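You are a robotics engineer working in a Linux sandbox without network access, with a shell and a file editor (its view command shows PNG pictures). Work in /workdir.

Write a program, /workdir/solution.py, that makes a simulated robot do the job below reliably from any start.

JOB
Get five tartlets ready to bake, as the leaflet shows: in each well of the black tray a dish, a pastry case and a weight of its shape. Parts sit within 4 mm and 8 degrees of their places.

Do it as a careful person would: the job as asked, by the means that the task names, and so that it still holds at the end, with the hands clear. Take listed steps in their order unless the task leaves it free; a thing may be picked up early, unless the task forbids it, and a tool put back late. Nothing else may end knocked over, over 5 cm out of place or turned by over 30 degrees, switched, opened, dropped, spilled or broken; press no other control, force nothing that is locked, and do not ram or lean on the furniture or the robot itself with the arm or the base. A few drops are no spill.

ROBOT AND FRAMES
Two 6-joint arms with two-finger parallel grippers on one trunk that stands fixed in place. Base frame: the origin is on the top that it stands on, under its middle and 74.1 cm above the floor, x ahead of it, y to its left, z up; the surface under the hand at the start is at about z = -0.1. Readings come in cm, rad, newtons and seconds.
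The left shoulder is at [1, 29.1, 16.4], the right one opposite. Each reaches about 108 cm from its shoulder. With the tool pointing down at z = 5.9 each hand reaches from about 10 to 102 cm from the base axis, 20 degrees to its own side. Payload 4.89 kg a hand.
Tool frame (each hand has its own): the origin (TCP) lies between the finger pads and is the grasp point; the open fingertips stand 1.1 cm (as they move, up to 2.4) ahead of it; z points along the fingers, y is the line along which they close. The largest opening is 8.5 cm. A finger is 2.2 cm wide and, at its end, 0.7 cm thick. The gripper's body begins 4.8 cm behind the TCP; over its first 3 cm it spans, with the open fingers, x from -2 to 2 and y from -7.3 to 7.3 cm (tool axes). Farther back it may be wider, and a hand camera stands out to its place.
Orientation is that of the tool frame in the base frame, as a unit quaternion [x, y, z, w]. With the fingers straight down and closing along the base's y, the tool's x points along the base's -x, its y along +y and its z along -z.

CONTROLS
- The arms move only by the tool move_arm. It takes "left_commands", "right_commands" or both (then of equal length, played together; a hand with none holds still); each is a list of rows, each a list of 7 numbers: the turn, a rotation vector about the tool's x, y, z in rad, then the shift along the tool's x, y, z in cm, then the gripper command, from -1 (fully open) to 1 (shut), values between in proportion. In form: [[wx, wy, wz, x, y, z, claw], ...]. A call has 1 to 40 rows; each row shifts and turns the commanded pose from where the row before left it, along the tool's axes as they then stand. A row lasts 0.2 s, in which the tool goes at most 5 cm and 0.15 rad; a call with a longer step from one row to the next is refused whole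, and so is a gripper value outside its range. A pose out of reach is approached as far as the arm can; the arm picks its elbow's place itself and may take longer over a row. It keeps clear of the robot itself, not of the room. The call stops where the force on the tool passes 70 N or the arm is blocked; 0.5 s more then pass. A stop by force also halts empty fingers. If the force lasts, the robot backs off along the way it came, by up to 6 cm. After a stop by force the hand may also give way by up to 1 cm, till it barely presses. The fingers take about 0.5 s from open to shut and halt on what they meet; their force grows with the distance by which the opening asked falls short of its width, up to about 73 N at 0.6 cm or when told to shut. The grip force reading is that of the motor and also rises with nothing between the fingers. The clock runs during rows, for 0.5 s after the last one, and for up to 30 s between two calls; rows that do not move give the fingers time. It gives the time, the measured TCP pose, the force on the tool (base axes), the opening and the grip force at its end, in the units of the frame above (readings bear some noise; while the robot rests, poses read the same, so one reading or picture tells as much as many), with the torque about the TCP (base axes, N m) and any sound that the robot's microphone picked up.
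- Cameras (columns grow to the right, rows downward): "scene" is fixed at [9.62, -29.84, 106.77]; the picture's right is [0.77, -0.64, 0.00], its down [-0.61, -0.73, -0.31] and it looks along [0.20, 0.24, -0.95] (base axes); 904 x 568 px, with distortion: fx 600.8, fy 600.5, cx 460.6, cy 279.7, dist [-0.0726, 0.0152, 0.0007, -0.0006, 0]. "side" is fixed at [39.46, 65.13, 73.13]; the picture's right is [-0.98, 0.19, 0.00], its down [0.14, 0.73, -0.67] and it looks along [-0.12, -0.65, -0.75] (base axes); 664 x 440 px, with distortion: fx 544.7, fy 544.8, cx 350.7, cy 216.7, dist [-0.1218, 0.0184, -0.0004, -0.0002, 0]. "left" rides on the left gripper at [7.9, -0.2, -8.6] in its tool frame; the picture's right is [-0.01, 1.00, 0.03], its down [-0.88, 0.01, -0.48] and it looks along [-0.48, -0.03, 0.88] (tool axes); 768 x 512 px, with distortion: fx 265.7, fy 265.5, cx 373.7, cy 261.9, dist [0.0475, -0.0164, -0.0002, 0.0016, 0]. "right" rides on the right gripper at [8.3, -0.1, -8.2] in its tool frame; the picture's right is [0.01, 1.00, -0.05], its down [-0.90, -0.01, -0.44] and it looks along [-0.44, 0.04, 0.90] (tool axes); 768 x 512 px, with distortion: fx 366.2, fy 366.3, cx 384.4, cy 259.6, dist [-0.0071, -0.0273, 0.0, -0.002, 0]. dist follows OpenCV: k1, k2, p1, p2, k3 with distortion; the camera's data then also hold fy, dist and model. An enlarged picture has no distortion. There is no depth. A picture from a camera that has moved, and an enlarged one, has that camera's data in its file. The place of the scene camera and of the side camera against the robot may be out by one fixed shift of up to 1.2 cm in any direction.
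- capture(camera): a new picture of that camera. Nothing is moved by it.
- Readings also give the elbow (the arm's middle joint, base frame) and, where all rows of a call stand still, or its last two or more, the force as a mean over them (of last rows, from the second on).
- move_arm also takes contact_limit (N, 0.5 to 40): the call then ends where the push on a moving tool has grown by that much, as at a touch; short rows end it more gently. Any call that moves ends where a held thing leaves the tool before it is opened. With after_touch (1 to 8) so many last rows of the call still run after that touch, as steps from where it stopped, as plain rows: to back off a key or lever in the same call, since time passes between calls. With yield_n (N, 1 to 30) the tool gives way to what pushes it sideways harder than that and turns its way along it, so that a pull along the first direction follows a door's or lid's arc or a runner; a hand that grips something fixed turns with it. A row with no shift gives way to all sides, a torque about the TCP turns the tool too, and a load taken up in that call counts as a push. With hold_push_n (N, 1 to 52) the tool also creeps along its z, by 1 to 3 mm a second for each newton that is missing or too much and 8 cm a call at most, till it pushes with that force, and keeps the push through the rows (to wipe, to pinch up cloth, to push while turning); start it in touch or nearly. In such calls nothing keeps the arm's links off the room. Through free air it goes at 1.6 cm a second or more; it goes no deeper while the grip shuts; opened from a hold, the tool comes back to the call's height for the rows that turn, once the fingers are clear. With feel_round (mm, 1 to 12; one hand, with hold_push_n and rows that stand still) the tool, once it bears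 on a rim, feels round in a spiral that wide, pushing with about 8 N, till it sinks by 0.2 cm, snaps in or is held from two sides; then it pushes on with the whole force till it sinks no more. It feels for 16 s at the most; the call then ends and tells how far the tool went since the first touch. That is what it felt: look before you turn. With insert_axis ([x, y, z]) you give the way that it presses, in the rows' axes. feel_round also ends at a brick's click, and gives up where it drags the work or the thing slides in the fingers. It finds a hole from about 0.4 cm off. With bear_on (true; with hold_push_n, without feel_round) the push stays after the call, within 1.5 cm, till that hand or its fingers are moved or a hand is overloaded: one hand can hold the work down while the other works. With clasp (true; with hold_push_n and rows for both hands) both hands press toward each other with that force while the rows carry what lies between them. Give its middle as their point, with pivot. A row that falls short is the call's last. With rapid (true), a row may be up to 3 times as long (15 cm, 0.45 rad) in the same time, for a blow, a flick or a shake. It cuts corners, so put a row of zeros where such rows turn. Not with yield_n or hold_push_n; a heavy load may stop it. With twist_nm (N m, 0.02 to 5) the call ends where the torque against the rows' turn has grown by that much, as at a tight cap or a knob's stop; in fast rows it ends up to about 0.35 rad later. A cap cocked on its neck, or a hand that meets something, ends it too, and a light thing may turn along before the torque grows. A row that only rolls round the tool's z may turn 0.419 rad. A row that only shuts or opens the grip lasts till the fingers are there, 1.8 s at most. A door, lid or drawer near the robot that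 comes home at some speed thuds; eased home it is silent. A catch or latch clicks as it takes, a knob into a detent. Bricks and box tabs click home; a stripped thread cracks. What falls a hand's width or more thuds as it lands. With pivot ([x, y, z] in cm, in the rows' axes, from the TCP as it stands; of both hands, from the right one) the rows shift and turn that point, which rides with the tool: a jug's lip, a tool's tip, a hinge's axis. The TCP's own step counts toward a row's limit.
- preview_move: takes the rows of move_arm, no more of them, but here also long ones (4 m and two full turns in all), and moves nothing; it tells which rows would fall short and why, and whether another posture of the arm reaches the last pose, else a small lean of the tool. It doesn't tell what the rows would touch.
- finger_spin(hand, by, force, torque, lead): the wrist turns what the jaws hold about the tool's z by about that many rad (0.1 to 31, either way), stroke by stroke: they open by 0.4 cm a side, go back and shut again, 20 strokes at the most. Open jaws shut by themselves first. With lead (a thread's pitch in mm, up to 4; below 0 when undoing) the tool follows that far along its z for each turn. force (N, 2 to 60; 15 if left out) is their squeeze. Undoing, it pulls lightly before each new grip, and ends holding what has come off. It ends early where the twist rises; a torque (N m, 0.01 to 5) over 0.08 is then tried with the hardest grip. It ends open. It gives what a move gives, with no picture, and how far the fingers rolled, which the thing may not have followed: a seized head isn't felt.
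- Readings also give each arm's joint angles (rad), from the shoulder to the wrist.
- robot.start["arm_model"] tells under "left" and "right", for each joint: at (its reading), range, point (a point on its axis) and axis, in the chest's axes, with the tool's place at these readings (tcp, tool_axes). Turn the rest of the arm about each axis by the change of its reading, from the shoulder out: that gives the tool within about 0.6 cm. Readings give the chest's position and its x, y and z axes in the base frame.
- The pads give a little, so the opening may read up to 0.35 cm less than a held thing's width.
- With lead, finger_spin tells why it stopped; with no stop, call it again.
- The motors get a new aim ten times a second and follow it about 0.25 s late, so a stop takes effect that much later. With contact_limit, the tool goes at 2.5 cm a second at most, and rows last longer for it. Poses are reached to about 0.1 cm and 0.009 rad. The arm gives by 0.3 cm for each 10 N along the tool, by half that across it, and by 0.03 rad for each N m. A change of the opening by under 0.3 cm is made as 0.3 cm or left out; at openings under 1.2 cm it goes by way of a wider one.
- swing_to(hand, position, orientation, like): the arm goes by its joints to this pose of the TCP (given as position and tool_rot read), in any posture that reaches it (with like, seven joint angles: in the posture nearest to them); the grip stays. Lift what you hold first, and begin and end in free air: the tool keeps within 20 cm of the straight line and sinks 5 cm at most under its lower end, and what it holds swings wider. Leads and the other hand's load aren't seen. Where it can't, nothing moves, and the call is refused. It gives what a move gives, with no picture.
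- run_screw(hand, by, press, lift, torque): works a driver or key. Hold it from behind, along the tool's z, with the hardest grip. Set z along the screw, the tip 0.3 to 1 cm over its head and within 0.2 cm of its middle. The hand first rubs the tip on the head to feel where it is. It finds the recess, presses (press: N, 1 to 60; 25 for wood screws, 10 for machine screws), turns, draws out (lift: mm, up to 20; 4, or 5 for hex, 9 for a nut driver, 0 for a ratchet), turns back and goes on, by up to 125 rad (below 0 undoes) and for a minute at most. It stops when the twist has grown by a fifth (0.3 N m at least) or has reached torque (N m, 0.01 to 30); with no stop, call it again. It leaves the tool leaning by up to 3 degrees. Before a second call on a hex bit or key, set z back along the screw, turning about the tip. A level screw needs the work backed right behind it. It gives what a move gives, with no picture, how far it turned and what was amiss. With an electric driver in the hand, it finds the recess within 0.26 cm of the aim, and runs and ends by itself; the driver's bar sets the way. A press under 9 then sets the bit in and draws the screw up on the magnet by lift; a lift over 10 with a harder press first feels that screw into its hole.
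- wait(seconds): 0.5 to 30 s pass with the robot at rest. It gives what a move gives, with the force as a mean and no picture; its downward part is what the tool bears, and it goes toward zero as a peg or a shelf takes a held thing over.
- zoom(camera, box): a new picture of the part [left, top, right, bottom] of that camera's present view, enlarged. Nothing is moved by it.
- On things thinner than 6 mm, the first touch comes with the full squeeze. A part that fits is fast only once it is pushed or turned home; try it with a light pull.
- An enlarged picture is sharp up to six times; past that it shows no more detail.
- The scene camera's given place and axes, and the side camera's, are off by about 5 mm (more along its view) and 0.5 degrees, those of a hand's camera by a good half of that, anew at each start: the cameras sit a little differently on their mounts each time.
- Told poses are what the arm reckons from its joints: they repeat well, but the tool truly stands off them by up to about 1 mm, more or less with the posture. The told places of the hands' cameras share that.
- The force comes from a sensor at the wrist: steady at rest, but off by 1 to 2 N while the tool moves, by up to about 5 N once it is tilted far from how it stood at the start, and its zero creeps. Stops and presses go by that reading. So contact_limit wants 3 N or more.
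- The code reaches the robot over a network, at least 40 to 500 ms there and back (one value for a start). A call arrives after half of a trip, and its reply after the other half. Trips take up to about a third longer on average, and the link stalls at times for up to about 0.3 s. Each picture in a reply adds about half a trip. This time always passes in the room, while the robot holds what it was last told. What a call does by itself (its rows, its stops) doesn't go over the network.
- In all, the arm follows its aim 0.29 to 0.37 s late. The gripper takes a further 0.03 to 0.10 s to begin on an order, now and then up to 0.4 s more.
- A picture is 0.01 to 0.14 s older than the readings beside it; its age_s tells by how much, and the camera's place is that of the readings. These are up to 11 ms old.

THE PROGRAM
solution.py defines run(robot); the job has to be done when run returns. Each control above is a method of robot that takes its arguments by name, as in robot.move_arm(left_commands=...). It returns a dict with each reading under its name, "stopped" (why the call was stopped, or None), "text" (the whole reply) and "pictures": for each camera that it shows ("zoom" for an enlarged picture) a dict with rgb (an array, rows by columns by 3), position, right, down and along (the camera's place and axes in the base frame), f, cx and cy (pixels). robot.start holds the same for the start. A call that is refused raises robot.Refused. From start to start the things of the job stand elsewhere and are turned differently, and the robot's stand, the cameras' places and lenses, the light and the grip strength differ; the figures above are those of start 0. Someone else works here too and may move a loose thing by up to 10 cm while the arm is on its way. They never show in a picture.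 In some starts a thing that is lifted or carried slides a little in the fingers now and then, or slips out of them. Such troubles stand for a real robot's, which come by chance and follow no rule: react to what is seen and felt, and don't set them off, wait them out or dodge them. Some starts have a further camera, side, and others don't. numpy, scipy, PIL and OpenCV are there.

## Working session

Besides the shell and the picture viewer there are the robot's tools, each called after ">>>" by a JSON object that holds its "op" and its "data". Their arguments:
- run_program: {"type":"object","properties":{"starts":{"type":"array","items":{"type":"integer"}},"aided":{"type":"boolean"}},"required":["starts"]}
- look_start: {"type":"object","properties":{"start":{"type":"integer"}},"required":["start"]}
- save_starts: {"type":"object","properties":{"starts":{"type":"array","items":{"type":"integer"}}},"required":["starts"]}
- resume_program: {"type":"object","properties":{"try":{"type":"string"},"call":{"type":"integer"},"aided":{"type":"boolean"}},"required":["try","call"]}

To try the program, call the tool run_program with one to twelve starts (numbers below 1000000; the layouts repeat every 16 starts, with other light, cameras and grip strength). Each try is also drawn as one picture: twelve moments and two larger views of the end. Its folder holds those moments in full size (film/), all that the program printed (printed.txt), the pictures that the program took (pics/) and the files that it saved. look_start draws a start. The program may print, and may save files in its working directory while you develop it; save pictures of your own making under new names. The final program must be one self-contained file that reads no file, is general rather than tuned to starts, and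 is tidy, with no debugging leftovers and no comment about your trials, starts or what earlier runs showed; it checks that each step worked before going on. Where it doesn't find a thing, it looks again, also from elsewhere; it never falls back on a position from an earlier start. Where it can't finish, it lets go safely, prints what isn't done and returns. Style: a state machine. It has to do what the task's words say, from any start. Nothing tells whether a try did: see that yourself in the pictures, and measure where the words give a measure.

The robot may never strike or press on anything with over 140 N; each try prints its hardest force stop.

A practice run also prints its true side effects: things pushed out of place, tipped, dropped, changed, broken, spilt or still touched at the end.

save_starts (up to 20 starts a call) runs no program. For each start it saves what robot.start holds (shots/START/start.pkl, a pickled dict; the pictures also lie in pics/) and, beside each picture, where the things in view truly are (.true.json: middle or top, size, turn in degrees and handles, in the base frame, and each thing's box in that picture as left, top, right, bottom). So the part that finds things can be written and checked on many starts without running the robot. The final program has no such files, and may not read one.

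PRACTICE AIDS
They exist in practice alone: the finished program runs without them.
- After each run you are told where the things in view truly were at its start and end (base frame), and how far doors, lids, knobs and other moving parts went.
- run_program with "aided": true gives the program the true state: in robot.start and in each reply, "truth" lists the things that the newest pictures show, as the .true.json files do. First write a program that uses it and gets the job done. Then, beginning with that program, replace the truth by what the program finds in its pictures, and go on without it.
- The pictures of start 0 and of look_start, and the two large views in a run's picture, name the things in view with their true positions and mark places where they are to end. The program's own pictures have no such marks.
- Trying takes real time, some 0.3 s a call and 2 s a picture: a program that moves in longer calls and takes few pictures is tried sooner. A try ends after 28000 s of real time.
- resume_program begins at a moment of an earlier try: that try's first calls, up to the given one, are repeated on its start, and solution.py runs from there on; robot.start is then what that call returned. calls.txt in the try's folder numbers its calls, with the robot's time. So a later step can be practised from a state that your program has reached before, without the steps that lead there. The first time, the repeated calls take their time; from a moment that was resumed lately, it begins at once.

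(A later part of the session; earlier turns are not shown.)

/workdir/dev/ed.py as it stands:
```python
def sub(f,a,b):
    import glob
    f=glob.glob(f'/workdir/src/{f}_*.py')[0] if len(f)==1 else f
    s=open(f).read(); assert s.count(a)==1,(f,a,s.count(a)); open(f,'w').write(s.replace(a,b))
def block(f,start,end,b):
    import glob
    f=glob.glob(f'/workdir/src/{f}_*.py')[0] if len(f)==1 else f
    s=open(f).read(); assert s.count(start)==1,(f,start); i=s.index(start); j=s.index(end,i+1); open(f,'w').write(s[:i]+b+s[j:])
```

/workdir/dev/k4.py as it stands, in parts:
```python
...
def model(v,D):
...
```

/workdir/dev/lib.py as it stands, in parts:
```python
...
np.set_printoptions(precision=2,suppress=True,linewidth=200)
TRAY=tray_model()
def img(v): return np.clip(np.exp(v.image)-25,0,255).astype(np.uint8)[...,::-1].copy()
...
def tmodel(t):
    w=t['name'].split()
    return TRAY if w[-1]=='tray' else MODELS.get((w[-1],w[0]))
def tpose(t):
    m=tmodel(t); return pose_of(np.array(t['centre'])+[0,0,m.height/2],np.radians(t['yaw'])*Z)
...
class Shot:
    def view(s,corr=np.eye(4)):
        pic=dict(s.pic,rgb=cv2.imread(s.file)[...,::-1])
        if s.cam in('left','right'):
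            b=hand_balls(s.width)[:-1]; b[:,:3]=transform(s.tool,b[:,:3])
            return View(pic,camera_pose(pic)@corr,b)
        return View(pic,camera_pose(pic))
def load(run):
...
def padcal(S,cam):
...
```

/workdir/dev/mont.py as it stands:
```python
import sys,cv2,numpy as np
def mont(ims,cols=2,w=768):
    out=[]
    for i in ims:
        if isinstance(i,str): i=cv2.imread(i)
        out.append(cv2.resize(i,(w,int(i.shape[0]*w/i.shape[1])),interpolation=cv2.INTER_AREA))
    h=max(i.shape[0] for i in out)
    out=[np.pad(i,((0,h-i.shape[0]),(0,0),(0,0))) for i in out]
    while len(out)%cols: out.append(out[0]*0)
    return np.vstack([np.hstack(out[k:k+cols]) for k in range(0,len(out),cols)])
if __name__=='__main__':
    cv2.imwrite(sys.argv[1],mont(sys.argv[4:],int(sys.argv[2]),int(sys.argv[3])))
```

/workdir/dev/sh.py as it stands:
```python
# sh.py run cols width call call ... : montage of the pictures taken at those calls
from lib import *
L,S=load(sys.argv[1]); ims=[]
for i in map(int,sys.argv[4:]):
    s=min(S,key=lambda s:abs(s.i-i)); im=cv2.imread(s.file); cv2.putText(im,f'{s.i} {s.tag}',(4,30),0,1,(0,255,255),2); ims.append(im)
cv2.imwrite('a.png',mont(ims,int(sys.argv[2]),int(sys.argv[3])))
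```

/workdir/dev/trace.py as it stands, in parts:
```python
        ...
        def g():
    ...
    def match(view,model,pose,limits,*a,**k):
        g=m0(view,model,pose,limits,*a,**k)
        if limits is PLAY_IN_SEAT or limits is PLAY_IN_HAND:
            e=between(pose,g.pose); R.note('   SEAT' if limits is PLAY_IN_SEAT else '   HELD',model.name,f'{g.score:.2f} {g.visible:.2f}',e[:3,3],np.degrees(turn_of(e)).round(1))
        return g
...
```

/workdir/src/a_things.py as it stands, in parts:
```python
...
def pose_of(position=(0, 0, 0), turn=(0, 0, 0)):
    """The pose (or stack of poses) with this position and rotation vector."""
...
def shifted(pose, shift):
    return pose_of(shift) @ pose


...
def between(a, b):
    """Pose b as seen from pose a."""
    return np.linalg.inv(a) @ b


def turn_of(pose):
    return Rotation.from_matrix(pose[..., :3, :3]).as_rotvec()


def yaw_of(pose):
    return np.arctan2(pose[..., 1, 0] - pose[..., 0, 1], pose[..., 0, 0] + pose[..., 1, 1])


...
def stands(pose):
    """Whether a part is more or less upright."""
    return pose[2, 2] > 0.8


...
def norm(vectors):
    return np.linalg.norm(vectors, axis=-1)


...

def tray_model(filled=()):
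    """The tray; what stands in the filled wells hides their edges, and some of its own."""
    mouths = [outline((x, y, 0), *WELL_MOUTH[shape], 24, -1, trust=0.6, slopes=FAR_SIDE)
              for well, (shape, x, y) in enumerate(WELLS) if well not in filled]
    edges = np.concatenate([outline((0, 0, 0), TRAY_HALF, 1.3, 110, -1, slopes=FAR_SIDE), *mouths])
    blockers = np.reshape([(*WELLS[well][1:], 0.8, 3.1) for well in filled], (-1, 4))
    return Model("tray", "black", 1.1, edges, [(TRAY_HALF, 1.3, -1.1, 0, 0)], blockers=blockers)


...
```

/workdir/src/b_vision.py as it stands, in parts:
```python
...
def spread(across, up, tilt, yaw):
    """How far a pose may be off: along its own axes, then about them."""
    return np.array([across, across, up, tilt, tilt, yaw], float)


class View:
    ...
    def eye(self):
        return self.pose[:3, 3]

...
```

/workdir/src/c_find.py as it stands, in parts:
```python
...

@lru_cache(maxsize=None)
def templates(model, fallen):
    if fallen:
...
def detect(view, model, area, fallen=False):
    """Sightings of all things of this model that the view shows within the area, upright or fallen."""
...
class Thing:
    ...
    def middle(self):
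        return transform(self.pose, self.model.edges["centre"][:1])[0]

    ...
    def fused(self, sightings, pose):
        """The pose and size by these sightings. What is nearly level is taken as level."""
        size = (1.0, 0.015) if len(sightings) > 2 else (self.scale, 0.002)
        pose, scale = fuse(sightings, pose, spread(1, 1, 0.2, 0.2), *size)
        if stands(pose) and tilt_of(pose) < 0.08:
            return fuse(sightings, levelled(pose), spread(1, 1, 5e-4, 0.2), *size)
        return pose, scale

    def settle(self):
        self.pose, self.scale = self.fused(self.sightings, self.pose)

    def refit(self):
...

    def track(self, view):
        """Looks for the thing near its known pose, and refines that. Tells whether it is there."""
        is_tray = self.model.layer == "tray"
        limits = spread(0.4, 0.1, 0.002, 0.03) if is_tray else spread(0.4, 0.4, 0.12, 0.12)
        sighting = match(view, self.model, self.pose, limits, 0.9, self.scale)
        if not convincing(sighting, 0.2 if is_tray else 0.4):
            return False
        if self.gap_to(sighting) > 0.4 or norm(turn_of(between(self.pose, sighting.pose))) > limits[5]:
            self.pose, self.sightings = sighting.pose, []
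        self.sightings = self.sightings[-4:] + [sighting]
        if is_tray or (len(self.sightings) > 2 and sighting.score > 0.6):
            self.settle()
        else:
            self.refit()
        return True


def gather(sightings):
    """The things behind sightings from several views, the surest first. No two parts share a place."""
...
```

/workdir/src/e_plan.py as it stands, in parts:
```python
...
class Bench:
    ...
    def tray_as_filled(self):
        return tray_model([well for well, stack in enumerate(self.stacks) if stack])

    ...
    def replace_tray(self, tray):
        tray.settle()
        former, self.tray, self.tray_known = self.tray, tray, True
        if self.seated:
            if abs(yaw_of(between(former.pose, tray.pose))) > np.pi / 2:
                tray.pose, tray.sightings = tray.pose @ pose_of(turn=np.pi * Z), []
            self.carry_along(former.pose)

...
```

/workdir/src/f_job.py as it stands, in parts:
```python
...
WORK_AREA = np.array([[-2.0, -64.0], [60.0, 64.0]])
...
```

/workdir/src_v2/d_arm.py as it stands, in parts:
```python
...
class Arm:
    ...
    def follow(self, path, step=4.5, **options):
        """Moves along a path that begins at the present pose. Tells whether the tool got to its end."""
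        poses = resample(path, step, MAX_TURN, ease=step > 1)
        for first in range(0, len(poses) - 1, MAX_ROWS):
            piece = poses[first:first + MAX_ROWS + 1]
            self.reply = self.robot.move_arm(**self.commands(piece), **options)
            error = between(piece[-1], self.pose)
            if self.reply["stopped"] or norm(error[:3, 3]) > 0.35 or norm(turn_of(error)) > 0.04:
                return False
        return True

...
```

View /workdir/dev/a.png

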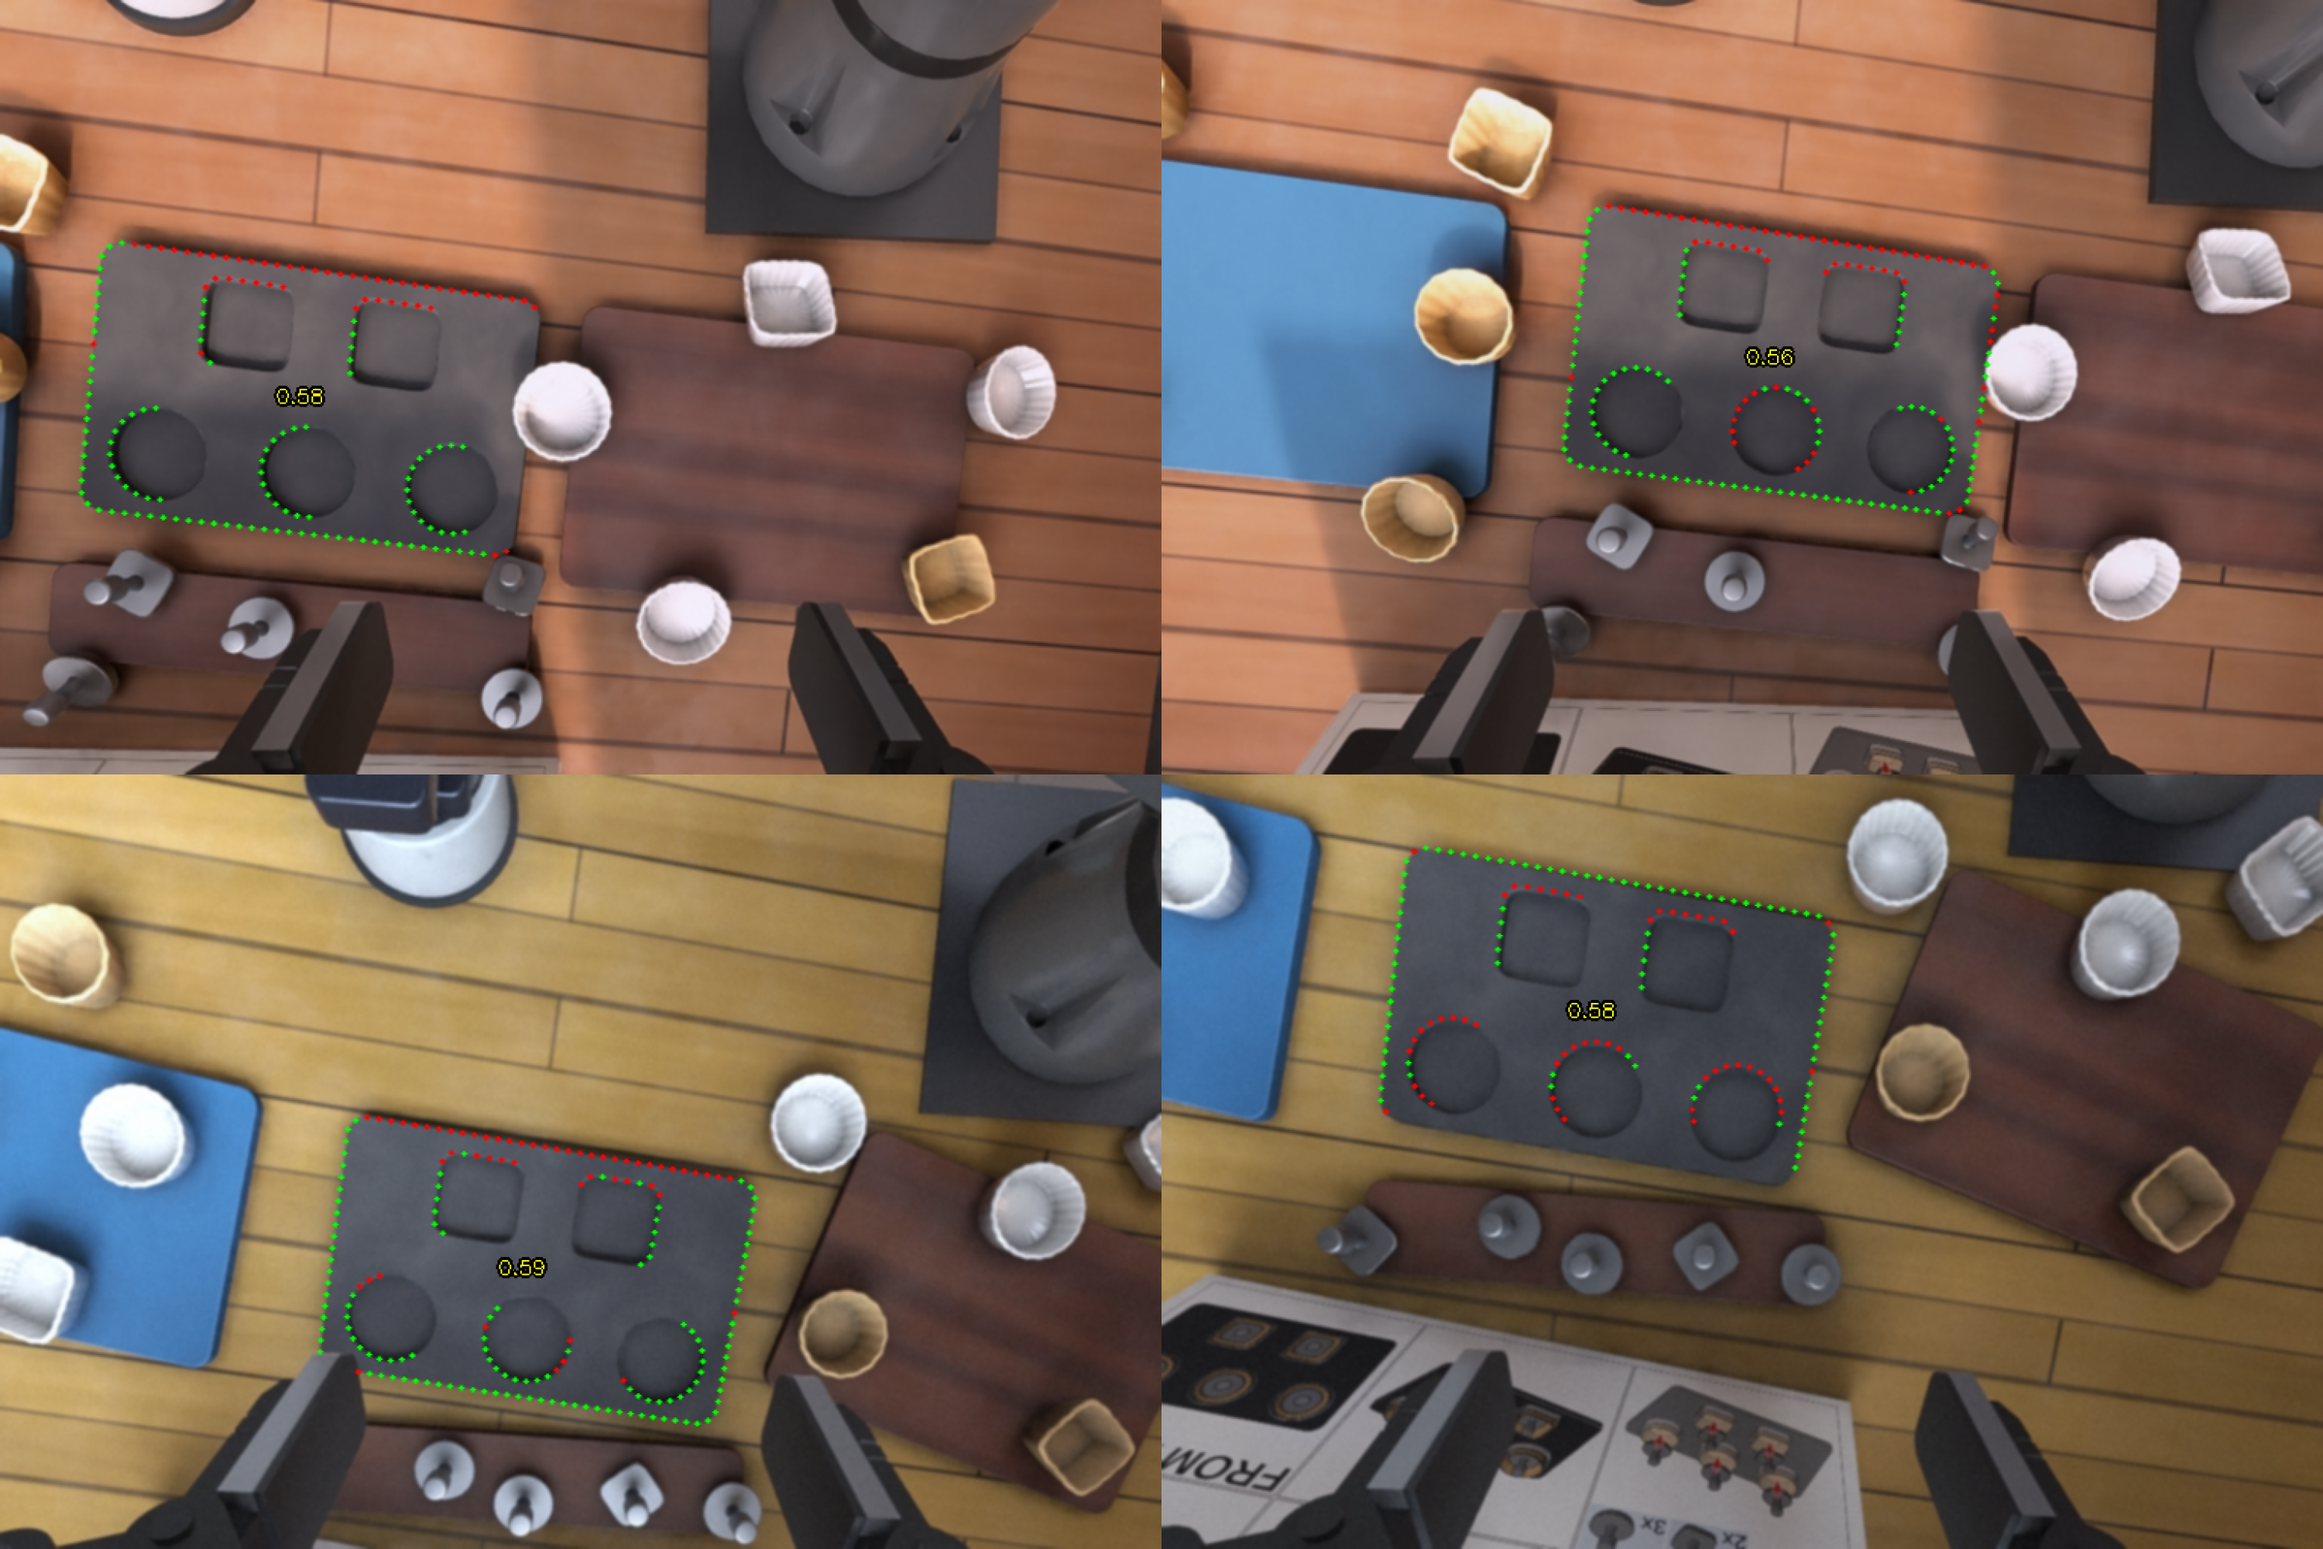

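```bash
cd /workdir/dev && cat cl.py; python3 cl.py 021_start88 64 78 | cut -c1-330; python3 cl.py 021_start87 64 72 | cut -c1-330;  python3 cl.py 021_start87 216 226 | cut -c1-330
```

```text
# cl.py run from to : compact call listing
from lib import *
L,S=load(sys.argv[1])
for i in range(int(sys.argv[2]),min(int(sys.argv[3])+1,len(L))):
    l=L[i]; r=l['reply']; k=[k for k in l['kw'] if 'comm' in k]
    if l['call']=='move_arm':
        n=k[0].split('_')[0]; R=np.array(l['kw'][k[0]]); p=toolpose(r,n)
        ex=[x[:170] for x in r['text'].split('\n') if not x.startswith(('left_','right_','t:','chest')) and 'joints allow' not in x]
        print(i,l['tag'],n[0],f"t{r['t']}",len(R),'rows',p[:3,3],'z',p[:3,2],'F',r[n+'_contact_force'],'w',r[n+'_width'],r[n+'_gripper_force'],ex)
    else: print(i,l['tag'],l['call'],r['text'][:100])
64 survey l t109.4 6 rows [39.96 53.91 27.11] z [-0.43  0.   -0.9 ] F [1.7, -0.2, 0.2] w 8.51 0.1 []
65 survey zoom 1.49 times; it has an f, cx and cy of its own
66 choose preview_move every row is in reach
67 choose l t115.7 10 rows [35.93 22.   30.01] z [ 0.  0. -1.] F [-0.1, 0.4, -0.3] w 8.51 0.0 []
68 choose l t119.3 13 rows [ 0.14 23.18 58.12] z [-0. -0. -1.] F [0.7, 0.0, -0.2] w 8.51 0.1 []
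69 choose r t122.9 13 rows [ 36.12 -22.03  30.08] z [ 0. -0. -1.] F [0.1, 0.6, -0.4] w 8.51 0.1 []
70 choose r t124.3 1 rows [ 36.09 -22.    30.08] z [ 0.01 -0.   -1.  ] F [0.3, 0.5, -0.1] w 7.6 0.1 []
71 choose preview_move every row is in reach
72 choose r t129.2 17 rows [21.78 38.68 11.41] z [ 0. -0. -1.] F [0.4, 0.2, -0.2] w 7.6 0.2 []
73 choose r t131.2 1 rows [21.8  38.65 11.37] z [-0. -0. -1.] F [0.5, 0.2, 0.2] w 7.2 0.0 []
74 choose preview_move every row is in reach
75 choose r t137.2 22 rows [ 30.4  -22.48  10.99] z [-0.01  0.   -1.  ] F [0.1, 0.3, -0.2] w 7.2 0.0 []
76 choose preview_move every row is in reach
77 choose r t141.8 14 rows [ 30.22 -22.47  11.33] z [ 0.  0. -1.] F [0.2, 0.1, -0.3] w 7.2 0.0 []
78 approach zoom 3.05 times; it has an f, cx and cy of its own
64 survey l t87.0 6 rows [39.88 54.02 26.94] z [-0.43 -0.   -0.9 ] F [1.0, -0.9, 0.6] w 8.53 0.1 []
65 survey zoom 1.32 times; it has an f, cx and cy of its own
66 choose preview_move every row is in reach
67 choose l t90.5 10 rows [35.98 21.96 30.  ] z [ 0.  0. -1.] F [0.2, 0.6, 0.0] w 8.53 0.1 []
68 choose l t93.7 13 rows [ 0.08 23.35 57.97] z [ 0. -0. -1.] F [-0.1, -0.4, 0.1] w 8.53 0.1 []
69 choose l t95.1 1 rows [ 0.07 23.36 57.97] z [ 0. -0. -1.] F [0.2, -0.5, 0.1] w 7.24 0.1 []
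70 choose preview_move every row is in reach
71 choose l t99.2 16 rows [32.66 41.03 10.11] z [-0.19  0.03 -0.98] F [-0.4, -0.4, 0.9] w 7.24 0.0 []
72 approach zoom 3.02 times; it has an f, cx and cy of its own
216 check zoom 3.85 times; it has an f, cx and cy of its own
217 choose preview_move every row is in reach
218 choose r t318.8 8 rows [ 35.97 -21.99  29.97] z [ 0.  0. -1.] F [0.1, 0.0, -0.2] w 6.4 0.1 []
219 choose r t322.1 13 rows [  0.02 -22.99  58.04] z [ 0. -0. -1.] F [0.6, 0.2, -0.1] w 6.4 0.1 []
220 choose l t325.3 13 rows [35.97 21.96 29.92] z [-0.  0. -1.] F [-1.1, -0.6, 0.3] w 8.53 0.0 []
221 choose l t326.5 1 rows [35.98 21.98 29.9 ] z [-0.  0. -1.] F [-1.4, -0.4, 0.3] w 7.21 0.0 []
222 choose preview_move every row is in reach
223 choose l t330.2 14 rows [ 14.15 -22.54  10.05] z [ 0. -0. -1.] F [-0.5, -0.7, 0.0] w 7.21 0.0 []
224 choose preview_move every row is in reach
225 choose l t334.9 17 rows [22.9  42.98 10.43] z [-0.53 -0.01 -0.85] F [0.0, -1.9, 0.4] w 7.21 0.0 []
226 approach zoom 3.37 times; it has an f, cx and cy of its own
```

```bash
cd /workdir && cut -c1-200 runs/021_start89/notes.txt | head -90
```

```text
[7 t=11] prepare -> SURVEY 
[65 t=113] survey -> CHOOSE 
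[65 t=113]    TILTED [] missing 0
[68 t=119] choose -> APPROACH left square dish [37.56 36.64  2.85] tilt 0 cost 0.05 lean 0.00 open 7.2
[71 t=122] approach -> GRASP [37.47 36.6   2.83] tilt 0 scale 1.001 [0.63 0.64 0.71 0.75 0.74]
[74 t=130] grasp -> CARRY w 5.47 F 34.8
[77 t=134]    HELD square dish 0.62 0.93 [ 0.15 -0.01 -0.12] [-0.  -0.6 -0. ]
[77 t=134] carry -> PLACE well 3 inhand [ 0.15 -0.01 -0.12] [-0.03 -0.58 -0.01] F 34.3 tray [26.55  1.64  0.93] -102.5 1.000 [[0.74 0.51]]
[81 t=144] place -> CHECK 
[82 t=144]    SEAT square dish 0.66 1.00 [-0.05 -0.08 -0.  ] [0.1 0.1 0.4]
[82 t=144] check -> CHOOSE 
[86 t=156] SETBACK the square dish needs another grasp
[86 t=156] choose -> CHOOSE 
[93 t=173] choose -> APPROACH left round dish [ 22.14 -35.32   2.96] tilt 0 cost 0.05 lean 0.00 open 7.7
[96 t=177] approach -> GRASP [ 22.09 -35.35   2.8 ] tilt 0 scale 1.013 [0.64 0.68 0.69 0.77 0.78]
[99 t=185] grasp -> CARRY w 5.83 F 17.6
[102 t=189]    HELD round dish 0.64 1.00 [-0.01  0.   -0.12] [-0.1 -1.1 -0. ]
[102 t=189] carry -> PLACE well 2 inhand [-0.01  0.   -0.12] [-0.11 -1.14 -0.  ] F 16.9 tray [26.45  1.61  1.01] -102.5 0.996 [[0.73 0.51]]
[106 t=199] place -> CHECK 
[107 t=199]    SEAT round dish 0.77 1.00 [-0.02 -0.03 -0.06] [ 0.4  0.9 -0. ]
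[107 t=199] check -> CHOOSE 
[114 t=217] choose -> APPROACH right square dish [17.24 29.28  1.76] tilt 0 cost 1.76 lean 0.20 open 7.2
[117 t=220] approach -> GRASP [17.15 29.24  1.68] tilt 0 scale 1.002 [0.62 0.65 0.76 0.67 0.7 ]
[120 t=228] grasp -> CARRY w 5.47 F 42.8
[123 t=232]    HELD square dish 0.61 0.99 [ 0.05 -0.   -0.09] [-0.1  0.2 -0.1]
[123 t=232] carry -> PLACE well 4 inhand [ 0.05 -0.   -0.09] [-0.09  0.18 -0.08] F 43.7 tray [26.43  1.59  0.96] -102.5 0.997 [[0.68 0.63]]
[127 t=242] place -> CHECK 
[128 t=242]    SEAT square dish 0.65 1.00 [-0.03 -0.09 -0.02] [-0.2  0.  -0.2]
[128 t=242] check -> CHOOSE 
[131 t=249] choose -> APPROACH right round dish [19.52 18.39  1.76] tilt 0 cost 0.72 lean 0.00 open 7.6
[134 t=252] approach -> GRASP [19.4  18.43  1.75] tilt 0 scale 1.010 [0.68 0.7  0.75 0.77 0.76]
[137 t=260] grasp -> CARRY w 5.83 F 16.7
[140 t=263]    HELD round dish 0.63 1.00 [ 0.07 -0.03 -0.08] [-0.1 -1.1 -0. ]
[140 t=263] carry -> PLACE well 0 inhand [ 0.07 -0.03 -0.08] [-0.06 -1.1  -0.  ] F 17.1 tray [26.42  1.59  0.96] -102.5 0.996 [[0.72 0.57]]
[144 t=273] place -> CHECK 
[145 t=273]    SEAT round dish 0.77 1.00 [ 0.03  0.01 -0.04] [ 0.3 -0.5  0. ]
[145 t=273] check -> CHOOSE 
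[148 t=279] choose -> APPROACH right round dish [40.67 26.76  2.78] tilt 0 cost 0.00 lean 0.00 open 7.7
[151 t=281] approach -> GRASP [40.54 26.72  2.77] tilt 0 scale 1.010 [0.63 0.65 0.67 0.79 0.78]
[154 t=289] grasp -> CARRY w 5.8 F 14.1
[156 t=293] DROP round dish [33.73  9.41 10.4 ]
[158 t=294]    HELD round dish 0.09 0.98 [-0.05  0.   -0.09] [-0.1 -1.5 -0. ]
[159 t=296] SETBACK the round dish has to be found again: it slipped out of the fingers
[159 t=296] carry -> SURVEY 
[183 t=336] survey -> CHOOSE 
[183 t=336]    TILTED [] missing 0
[183 t=336] SETBACK no dish is known that can be reached
[183 t=336] choose -> SURVEY 
[205 t=411] survey -> CHOOSE 
[205 t=411]    TILTED [] missing 0
[205 t=411] SETBACK no dish is known that can be reached
[205 t=411] choose -> SURVEY 
[227 t=478] survey -> CHOOSE 
[227 t=478]    TILTED [] missing 0
[227 t=478] SETBACK no dish is known that can be reached
[227 t=478] choose -> SURVEY 
[249 t=557] survey -> CHOOSE 
[249 t=557]    TILTED [] missing 0
[252 t=581] choose -> APPROACH right round dish [32.42  9.26  3.39] tilt 0 cost 1.65 lean 0.00 open 7.6
[255 t=584] approach -> GRASP [32.33  9.27  3.36] tilt 0 scale 1.010 [0.6  0.65 0.73 0.71 0.69]
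[258 t=592] grasp -> CARRY w 5.76 F 17.8
[261 t=595]    HELD round dish 0.60 1.00 [ 0.08 -0.04 -0.04] [ 0.3 -0.8 -0. ]
[261 t=595] carry -> PLACE well 1 inhand [ 0.08 -0.04 -0.04] [ 0.28 -0.78 -0.  ] F 17.9 tray [26.4   1.59  0.96] -102.7 0.995 [[0.64 0.67]]
[263 t=600] STOP stopped in row 5 (right hand): the force on the tool changed by as much as was asked; the commanded pose now l
[264 t=602] SETBACK the round dish didn't go in
[264 t=602] place -> CARRY 
[267 t=605]    HELD round dish 0.56 1.00 [ 0.   -0.01 -0.01] [ 0.2 -0.1 -0. ]
[267 t=605] carry -> PLACE well 1 inhand [ 0.08 -0.05 -0.05] [ 0.48 -0.91  0.  ] F 18.1 tray [26.39  1.58  0.9 ] -102.7 0.998 [[0.64 0.67]]
[269 t=610] STOP stopped in row 9 (right hand): the force on the tool changed by as much as was asked; the commanded pose now l
[270 t=613] SETBACK the round dish didn't go in
[270 t=613] place -> SET_ASIDE 
[273 t=623] STOP stopped in row 24 (right hand): the force on the tool changed by as much as was asked; the commanded pose now 
[275 t=628] SETBACK the round dish has to be found again: it was set down
[275 t=628] set_aside -> SURVEY 
[285 t=644] survey -> CHOOSE 
[285 t=644]    TILTED [] missing 0
[285 t=644] SETBACK no dish is known that can be reached
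[285 t=644] choose -> SURVEY 
[304 t=700] survey -> CHOOSE 
[304 t=700]    TILTED [] missing 0
[307 t=717] choose -> APPROACH left round dish [37.32 36.58  4.97] tilt 0 cost 0.00 lean 0.00 open 7.6
[310 t=720] approach -> GRASP [37.36 36.54  4.79] tilt 0 scale 1.003 [0.67 0.66 0.71 0.68]
[313 t=728] grasp -> CARRY w 5.76 F 24.3
[316 t=732]    HELD round dish 0.64 1.00 [ 0.03 -0.   -0.12] [ 0.1 -0.5  0. ]
[316 t=732] carry -> PLACE well 1 inhand [ 0.03 -0.   -0.12] [ 0.09 -0.51  0.  ] F 25.3 tray [26.39  1.6   0.93] -102.7 0.996 [[0.66 0.52]]
[318 t=739] STOP stopped in row 11 (left hand): the force on the tool changed by as much as was asked; the commanded pose now l
[320 t=743] place -> CHECK 
[321 t=743]    SEAT round dish 0.73 1.00 [ 0.03 -0.05  0.01] [ 0.3 -0.   0. ]
[321 t=743] check -> CHOOSE 
[321 t=743] choose -> INSPECT 
```

```bash
cd /workdir/dev && export OMP_NUM_THREADS=1 OPENBLAS_NUM_THREADS=1 && python3 sh.py 021_start89 3 660 165 253 255 261 267 278 308 310 321; tail -22 ../runs/021_start89/notes.txt | cut -c1-170; python3 - <<'E'
from lib import *
L,S=load('021_start89')
for s in S:
    if s.i in (165,253,261,267,278,308,321): print(s.i,[(t['centre'],t['tilt']) for t in s.truth if t['name'].startswith('round') and 'dish' in t['name']])
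E
```

```text
[285 t=644] choose -> SURVEY 
[304 t=700] survey -> CHOOSE 
[304 t=700]    TILTED [] missing 0
[307 t=717] choose -> APPROACH left round dish [37.32 36.58  4.97] tilt 0 cost 0.00 lean 0.00 open 7.6
[310 t=720] approach -> GRASP [37.36 36.54  4.79] tilt 0 scale 1.003 [0.67 0.66 0.71 0.68]
[313 t=728] grasp -> CARRY w 5.76 F 24.3
[316 t=732]    HELD round dish 0.64 1.00 [ 0.03 -0.   -0.12] [ 0.1 -0.5  0. ]
[316 t=732] carry -> PLACE well 1 inhand [ 0.03 -0.   -0.12] [ 0.09 -0.51  0.  ] F 25.3 tray [26.39  1.6   0.93] -102.7 0.996 [[0.66 0.52]]
[318 t=739] STOP stopped in row 11 (left hand): the force on the tool changed by as much as was asked; the commanded pose now l
[320 t=743] place -> CHECK 
[321 t=743]    SEAT round dish 0.73 1.00 [ 0.03 -0.05  0.01] [ 0.3 -0.   0. ]
[321 t=743] check -> CHOOSE 
[321 t=743] choose -> INSPECT 
[325 t=748]    SEAT round dish 0.24 1.00 [ 0.28  0.1  -0.01] [-0.   0.3 -0. ]
[325 t=748]    SEAT round dish 0.80 1.00 [0.03 0.   0.02] [ 0.1 -0.1  0. ]
[325 t=748]    SEAT round dish 0.76 1.00 [-0.09  0.13 -0.04] [ 0.6  0.9 -0. ]
[325 t=748]    SEAT square dish 0.74 1.00 [-0.09  0.08 -0.01] [ 0.5 -0.   0.5]
[325 t=748]    SEAT square dish 0.71 1.00 [-0.02  0.08 -0.02] [0.7 0.3 0.2]
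[328 t=751]    SEAT round dish 0.26 1.00 [0.12 0.2  0.  ] [0.  0.1 0. ]
[328 t=751] SETBACK a part seems to have left its place
[328 t=751] inspect -> FINISH 
[330 t=755] finish -> DONE 
253 [([32.3, 9.2, 2.4], 0), ([28.6, -7.8, 1.2], 0), ([32.3, 9.2, 1.2], 0)]
261 [([30.5, 0.6, 8.5], 0), ([28.6, -7.8, 1.2], 0), ([31.2, 1.9, 1.9], 11)]
267 [([30.4, 0.7, 8.6], 1), ([28.6, -7.8, 1.2], 0), ([30.5, 0.8, 1.2], 0)]
308 [([37.2, 36.5, 3.8], 0), ([28.6, -7.8, 1.2], 0), ([38.4, 38.8, 1.8], 0)]
321 [([30.4, 0.6, 1.2], 0), ([28.6, -7.8, 1.2], 0), ([38.4, 38.8, 1.8], 0)]
```

View /workdir/dev/a.png

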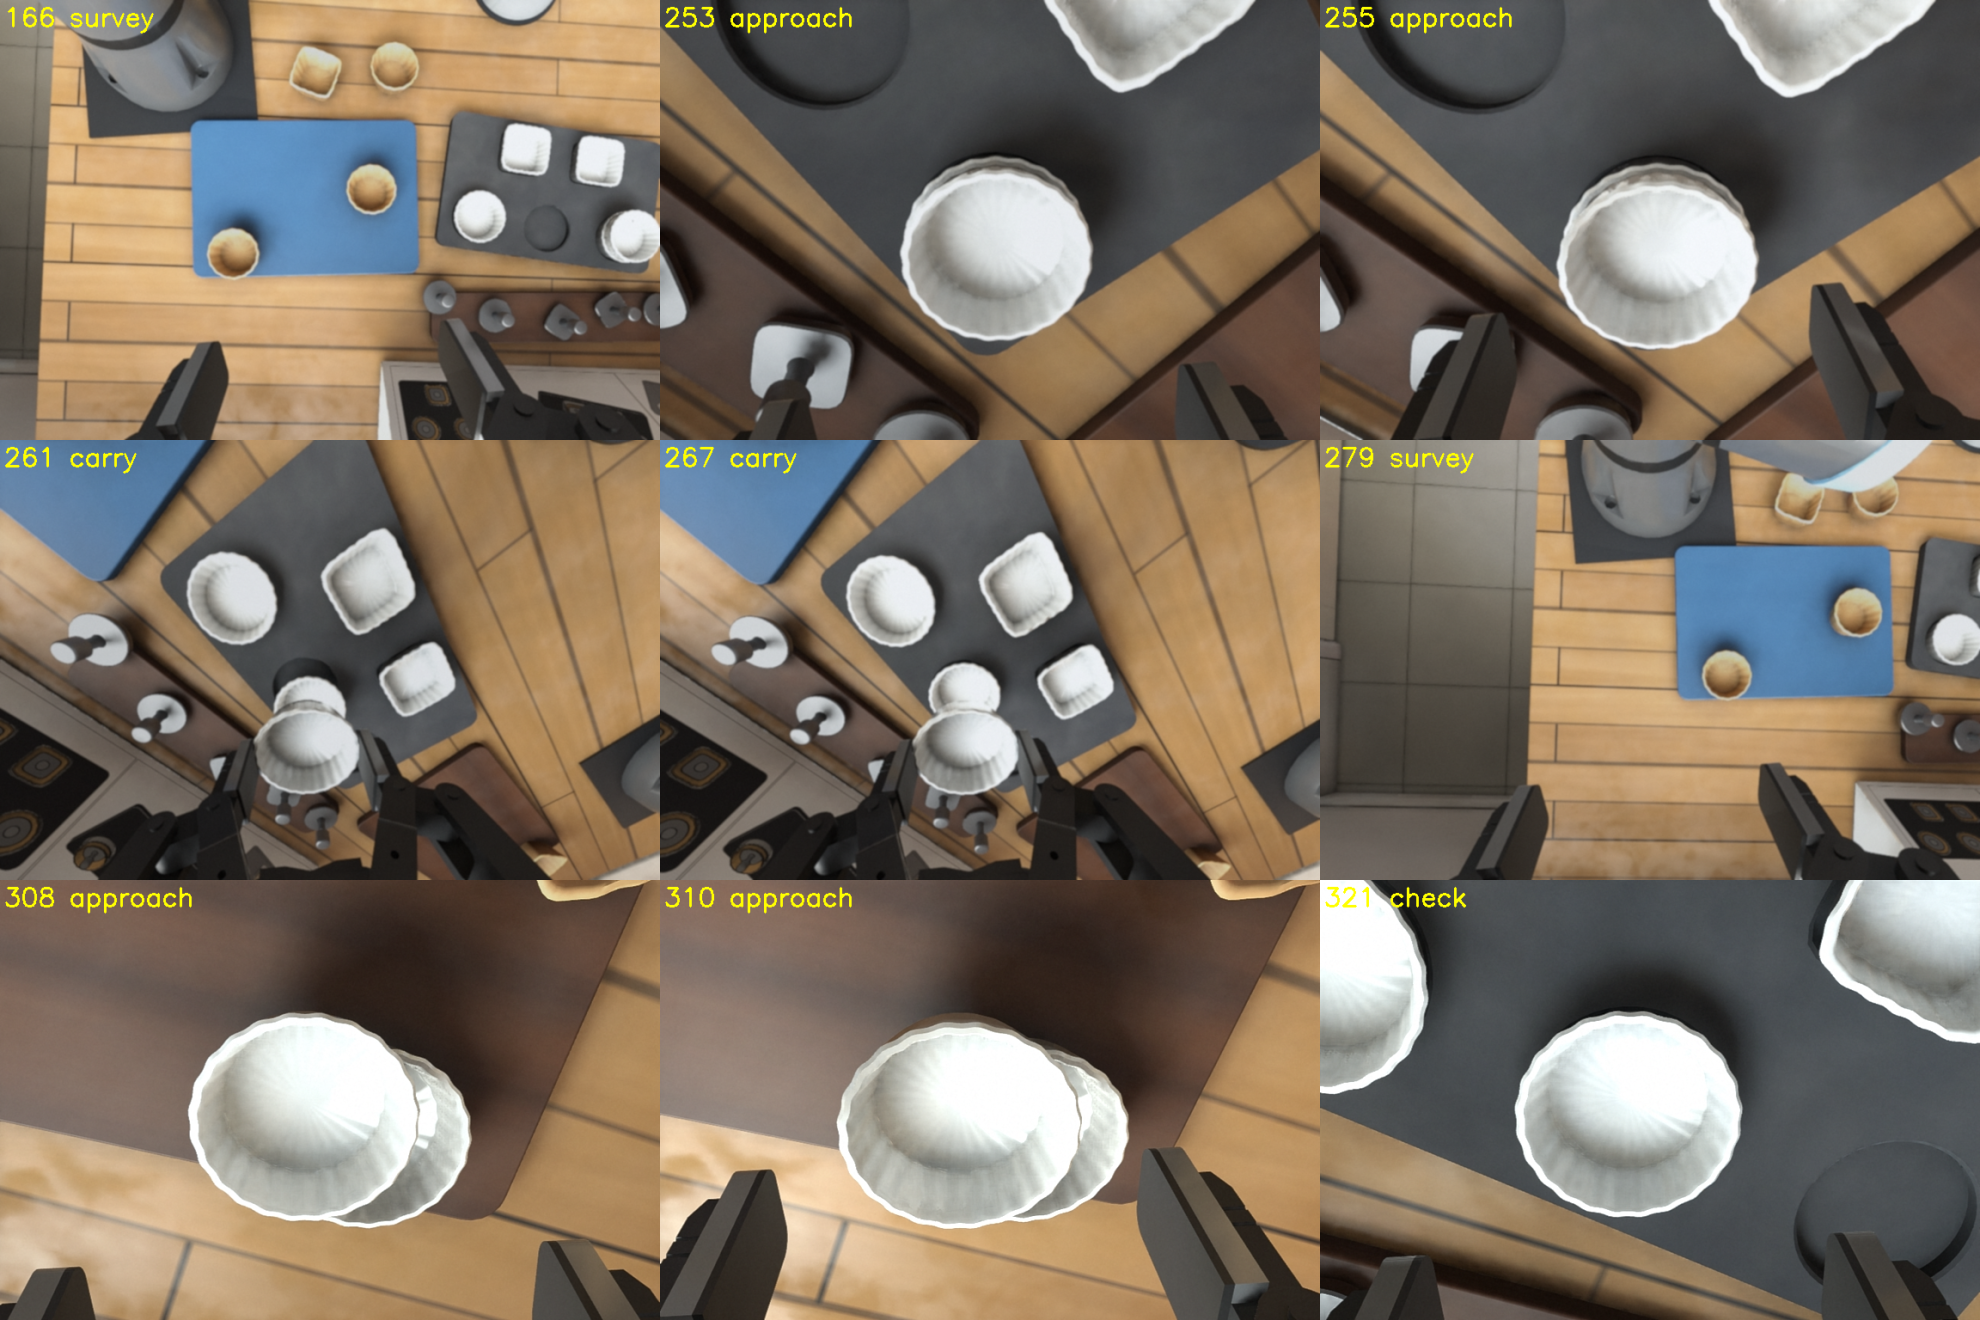

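```bash
cd /workdir/dev && export OMP_NUM_THREADS=1 OPENBLAS_NUM_THREADS=1 && cat ed.py && python3 - <<'E'
from ed import *
sub('a','def tray_model(filled=()):','@lru_cache(maxsize=None)\ndef tray_model(filled):')
sub('e','tray_model([well for well, stack in enumerate(self.stacks) if stack])','tray_model(tuple(well for well, stack in enumerate(self.stacks) if stack))')
sub('d','''            error = between(piece[-1], self.pose)
            if self.reply["stopped"] or norm(error[:3, 3]) > 0.35 or norm(turn_of(error)) > 0.04:''','''            error, allowed = between(piece[-1], self.pose), 0.35 + 0.012 * norm((piece[-1] - piece[0])[:3, 3])
            if self.reply["stopped"] or norm(error[:3, 3]) > allowed or norm(turn_of(error)) > 0.04:''')
E
sed -i 's/TRAY=tray_model()/TRAY=tray_model(())/' lib.py
cat > t1.py <<'E'
# tray error after first survey round, over recorded runs
from lib import *
import copy
for d in sum((sorted(glob.glob('/workdir/runs/'+p)) for p in sys.argv[1:]),[]):
    L,S=load(d)
    if not L[0]['reply'].get('truth') or not any(s.tag=='pads' for s in S): continue
    cal={c:padcal(S,c) for c in('left','right')}
    G=[]; V=[s for s in S if s.tag=='survey'][:6]
    T=[t for s in V for t in s.truth if tmodel(t) is TRAY][-1]; P=tpose(T)
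    for s in V:
        v=s.view(cal[s.cam][0]); v.cast=cal[s.cam][1]; G+=detect(v,TRAY,np.clip(v.eye[:2]+[[-31,-32],[24,32]],*WORK_AREA))
    TT=gather(G); t=TT[0]; o=f'{d[-11:]} ev {np.array([x.evidence for x in TT])} z {np.array([between(P,g.pose)[2,3] for g in t.sightings])}'
    t.settle(); e=between(P,t.pose); o+=f' settle {e[:3,3]} {np.degrees(yaw_of(e)):.1f} {t.scale:.3f}'
    print(o,flush=True)
E
python3 t1.py '012_*' '021_*' > o1 & python3 t1.py '014_*' '020_start8*' > o2; wait; cat o1 o2
```

```text
def sub(f,a,b):
    import glob
    f=glob.glob(f'/workdir/src/{f}_*.py')[0] if len(f)==1 else f
    s=open(f).read(); assert s.count(a)==1,(f,a,s.count(a)); open(f,'w').write(s.replace(a,b))
def block(f,start,end,b):
    import glob
    f=glob.glob(f'/workdir/src/{f}_*.py')[0] if len(f)==1 else f
    s=open(f).read(); assert s.count(start)==1,(f,start); i=s.index(start); j=s.index(end,i+1); open(f,'w').write(s[:i]+b+s[j:])
012_start52 ev [1.22 0.17] z [0.29 0.04 0.02 0.14] settle [-0.06  0.01  0.07] 0.2 1.001
012_start54 ev [1.07] z [0.05 0.22 0.09] settle [0.   0.13 0.02] -0.3 1.003
012_start55 ev [1.3] z [ 0.06  0.08 -0.01  0.09] settle [-0.05  0.01 -0.18] 0.2 1.006
012_start56 ev [0.65 0.08 0.07] z [-0.01 -0.01 -0.01] settle [-0.13 -0.09  0.05] 0.1 0.999
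012_start57 ev [0.95] z [-0.1   0.14  0.05] settle [-0.15 -0.18 -0.2 ] 0.2 1.006
012_start58 ev [0.6] z [0.03 0.24 0.05 0.04] settle [0.04 0.19 0.05] 0.2 1.001
021_start87 ev [1.23 0.09] z [-0.03 -0.03  0.13  0.12] settle [-0.05 -0.22 -0.31] 0.3 1.009
021_start88 ev [0.68 0.08 0.08] z [-0.02 -0.03  1.05] settle [-0.21 -0.38 -0.25] -0.0 1.016
021_start89 ev [0.98] z [-0.44 -0.48 -0.06 -0.01] settle [ 0.03 -0.04 -0.39] 0.5 1.004
021_start90 ev [1.42] z [ 0.2  -0.13 -0.04  0.21] settle [-0.2   0.04 -0.04] 0.6 1.003
021_start91 ev [0.81] z [ 0.06 -0.04  0.01] settle [-0.17  0.03 -0.11] 0.2 1.003
021_start92 ev [0.44] z [-0.05 -0.04] settle [ 0.02  0.11 -0.04] -0.4 1.000
014_start59 ev [0.95] z [ 0.04  0.08 -0.02] settle [-0.03  0.09 -0.17] 0.5 1.005
014_start60 ev [0.78 0.11 0.08] z [ 0.02  0.13 -0.03] settle [-0.11 -0.05 -0.04] -0.4 1.002
014_start61 ev [1.06] z [0.08 0.13 0.01] settle [-0.11  0.02 -0.11] -0.4 1.004
014_start62 ev [0.82] z [ 0.01 -0.04  0.03] settle [ 0.08 -0.01 -0.  ] -0.2 1.000
014_start63 ev [0.82] z [0.12 0.1  0.09] settle [-0.06 -0.07 -0.01] -0.4 1.003
014_start80 ev [1.06] z [0.2  0.16 0.03] settle [-0.06  0.02  0.17] -0.3 0.999
014_start81 ev [0.53] z [0.02 0.21] settle [ 0.02 -0.1   0.13] 0.3 1.000
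014_start82 ev [0.97 0.1 ] z [0.02 0.2  0.06] settle [0.08 0.06 0.06] -0.3 1.000
014_start83 ev [0.72] z [0.27 0.   0.02] settle [ 0.07 -0.1  -0.23] -0.2 1.008
014_start84 ev [0.78] z [0.05 0.05 0.13] settle [0.03 0.02 0.07] 0.1 1.000
020_start85 ev [1.01] z [0.18 0.05 0.2  0.15] settle [ 0.02 -0.12  0.01] 0.1 1.003
020_start86 ev [0.8] z [-0.11  0.11  0.08] settle [-0.11  0.02 -0.08] -0.1 1.003
```

```bash
cd /workdir/dev && export OMP_NUM_THREADS=1 OPENBLAS_NUM_THREADS=1 && python3 - <<'E'
from ed import *
block('c','    def settle(self):','    def track(self, view):','''    def other_poses(self):
        """Poses that it may have instead: for the tray those seen, for a part other attitudes about its middle."""
        if self.model.layer == "tray":
            return [sighting.pose for sighting in self.sightings[-4:]]
        if stands(self.pose):
            tilts = [0 * Z] + [0.35 * (np.cos(angle) * X + np.sin(angle) * Y) for angle in np.arange(8) * np.pi / 4]
            attitudes = pose_of(turn=tilts) @ pose_of(turn=yaw_of(self.pose) * Z)
        else:
            tilts = np.outer((-0.6, -0.3, 0, 0.3, 0.6), np.cross(Z, self.pose[:3, 2]))
            spins = np.outer((-0.5, 0, 0.5) if self.model.shape == "square" else (0,), Z)
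            attitudes = pose_of(turn=tilts)[:, None] @ pose_of(turn=turn_of(self.pose)) @ pose_of(turn=spins)
        return shifted(attitudes.reshape(-1, 4, 4), self.middle) @ pose_of(-self.model.edges["centre"][0])

    def refit(self):
        """Fits the thing anew, from its pose and from others, and keeps what suits all views best."""
        def fit(pose):
            scale, sightings = self.scale, []
            for limits, reach in ((spread(0.5, 0.5, 0.04, 0.1), 0.8), (spread(0.1, 0.15, 0.015, 0.02), 0.3)):
                sightings = [match(view, self.model, pose, limits, reach, scale, int(60 * reach)) for view in views]
                sightings = [sighting for sighting in sightings if sighting.score > 0.25]
                if sightings:
                    pose, scale = self.fused(sightings, pose)
            return sightings, pose, scale

        views = [sighting.view for sighting in self.sightings[-6:]]
        fits = [fit(pose) for pose in (self.pose, *self.other_poses())]
        self.sightings, self.pose, self.scale = max(fits, key=lambda found: sum(each.score for each in found[0]))

''')
sub('c','''            self.settle()
''','''            self.pose, self.scale = self.fused(self.sightings, self.pose)
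''')
sub('e','        tray.settle()\n','        tray.refit()\n')
E
sed -i 's/t.settle();/t0=time.time(); t.refit(); o+=f" {time.time()-t0:.1f}s ev {t.evidence:.2f}";/' t1.py
python3 t1.py '012_*' '021_*' > o1 & python3 t1.py '014_*' '020_start8*' > o2; wait; cat o1 o2
```

```text
012_start52 ev [1.22 0.17] z [0.29 0.04 0.02 0.14] 0.8s ev 1.22 settle [-0.07  0.02  0.08] 0.2 1.000
012_start54 ev [1.07] z [0.05 0.22 0.09] 0.5s ev 1.07 settle [0.01 0.13 0.02] -0.3 1.002
012_start55 ev [1.3] z [ 0.06  0.08 -0.01  0.09] 0.8s ev 1.34 settle [-0.05  0.01 -0.18] 0.2 1.006
012_start56 ev [0.65 0.08 0.07] z [-0.01 -0.01 -0.01] 0.6s ev 0.54 settle [-0.15 -0.02 -0.09] -0.0 1.004
012_start57 ev [0.95] z [-0.1   0.14  0.05] 0.5s ev 0.94 settle [-0.15 -0.19 -0.2 ] 0.2 1.006
012_start58 ev [0.6] z [0.03 0.24 0.05 0.04] 0.8s ev 0.61 settle [0.04 0.18 0.04] 0.2 1.001
021_start87 ev [1.23 0.09] z [-0.03 -0.03  0.13  0.12] 0.9s ev 1.33 settle [-0.05 -0.22 -0.31] 0.3 1.009
021_start88 ev [0.68 0.08 0.08] z [-0.02 -0.03  1.05] 0.6s ev 0.68 settle [-0.02 -0.14  0.07] -0.2 1.000
021_start89 ev [0.98] z [-0.44 -0.48 -0.06 -0.01] 1.0s ev 1.01 settle [ 0.03 -0.04 -0.39] 0.5 1.004
021_start90 ev [1.42] z [ 0.2  -0.13 -0.04  0.21] 1.0s ev 1.43 settle [-0.2   0.04 -0.04] 0.6 1.003
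021_start91 ev [0.81] z [ 0.06 -0.04  0.01] 0.5s ev 0.80 settle [-0.17  0.02 -0.11] 0.2 1.003
021_start92 ev [0.44] z [-0.05 -0.04] 0.2s ev 0.44 settle [ 0.02  0.11 -0.04] -0.4 1.000
014_start59 ev [0.95] z [ 0.04  0.08 -0.02] 0.5s ev 0.95 settle [-0.03  0.09 -0.17] 0.5 1.005
014_start60 ev [0.78 0.11 0.08] z [ 0.02  0.13 -0.03] 0.5s ev 0.81 settle [-0.11 -0.05 -0.04] -0.4 1.002
014_start61 ev [1.06] z [0.08 0.13 0.01] 0.5s ev 1.07 settle [-0.1   0.02 -0.11] -0.4 1.004
014_start62 ev [0.82] z [ 0.01 -0.04  0.03] 0.6s ev 0.82 settle [ 0.08 -0.01 -0.  ] -0.2 1.000
014_start63 ev [0.82] z [0.12 0.1  0.09] 0.5s ev 0.81 settle [-0.06 -0.07 -0.02] -0.4 1.003
014_start80 ev [1.06] z [0.2  0.16 0.03] 0.5s ev 1.06 settle [-0.06  0.02  0.18] -0.3 0.999
014_start81 ev [0.53] z [0.02 0.21] 0.3s ev 0.55 settle [ 0.01 -0.1   0.13] 0.3 1.000
014_start82 ev [0.97 0.1 ] z [0.02 0.2  0.06] 0.5s ev 0.97 settle [0.08 0.06 0.07] -0.3 1.000
014_start83 ev [0.72] z [0.27 0.   0.02] 0.5s ev 0.74 settle [ 0.07 -0.1  -0.23] -0.2 1.008
014_start84 ev [0.78] z [0.05 0.05 0.13] 0.5s ev 0.82 settle [0.03 0.03 0.07] 0.1 1.000
020_start85 ev [1.01] z [0.18 0.05 0.2  0.15] 0.8s ev 1.08 settle [ 0.02 -0.12  0.02] 0.1 1.003
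020_start86 ev [0.8] z [-0.11  0.11  0.08] 0.5s ev 0.81 settle [-0.11  0.02 -0.08] -0.2 1.003
```

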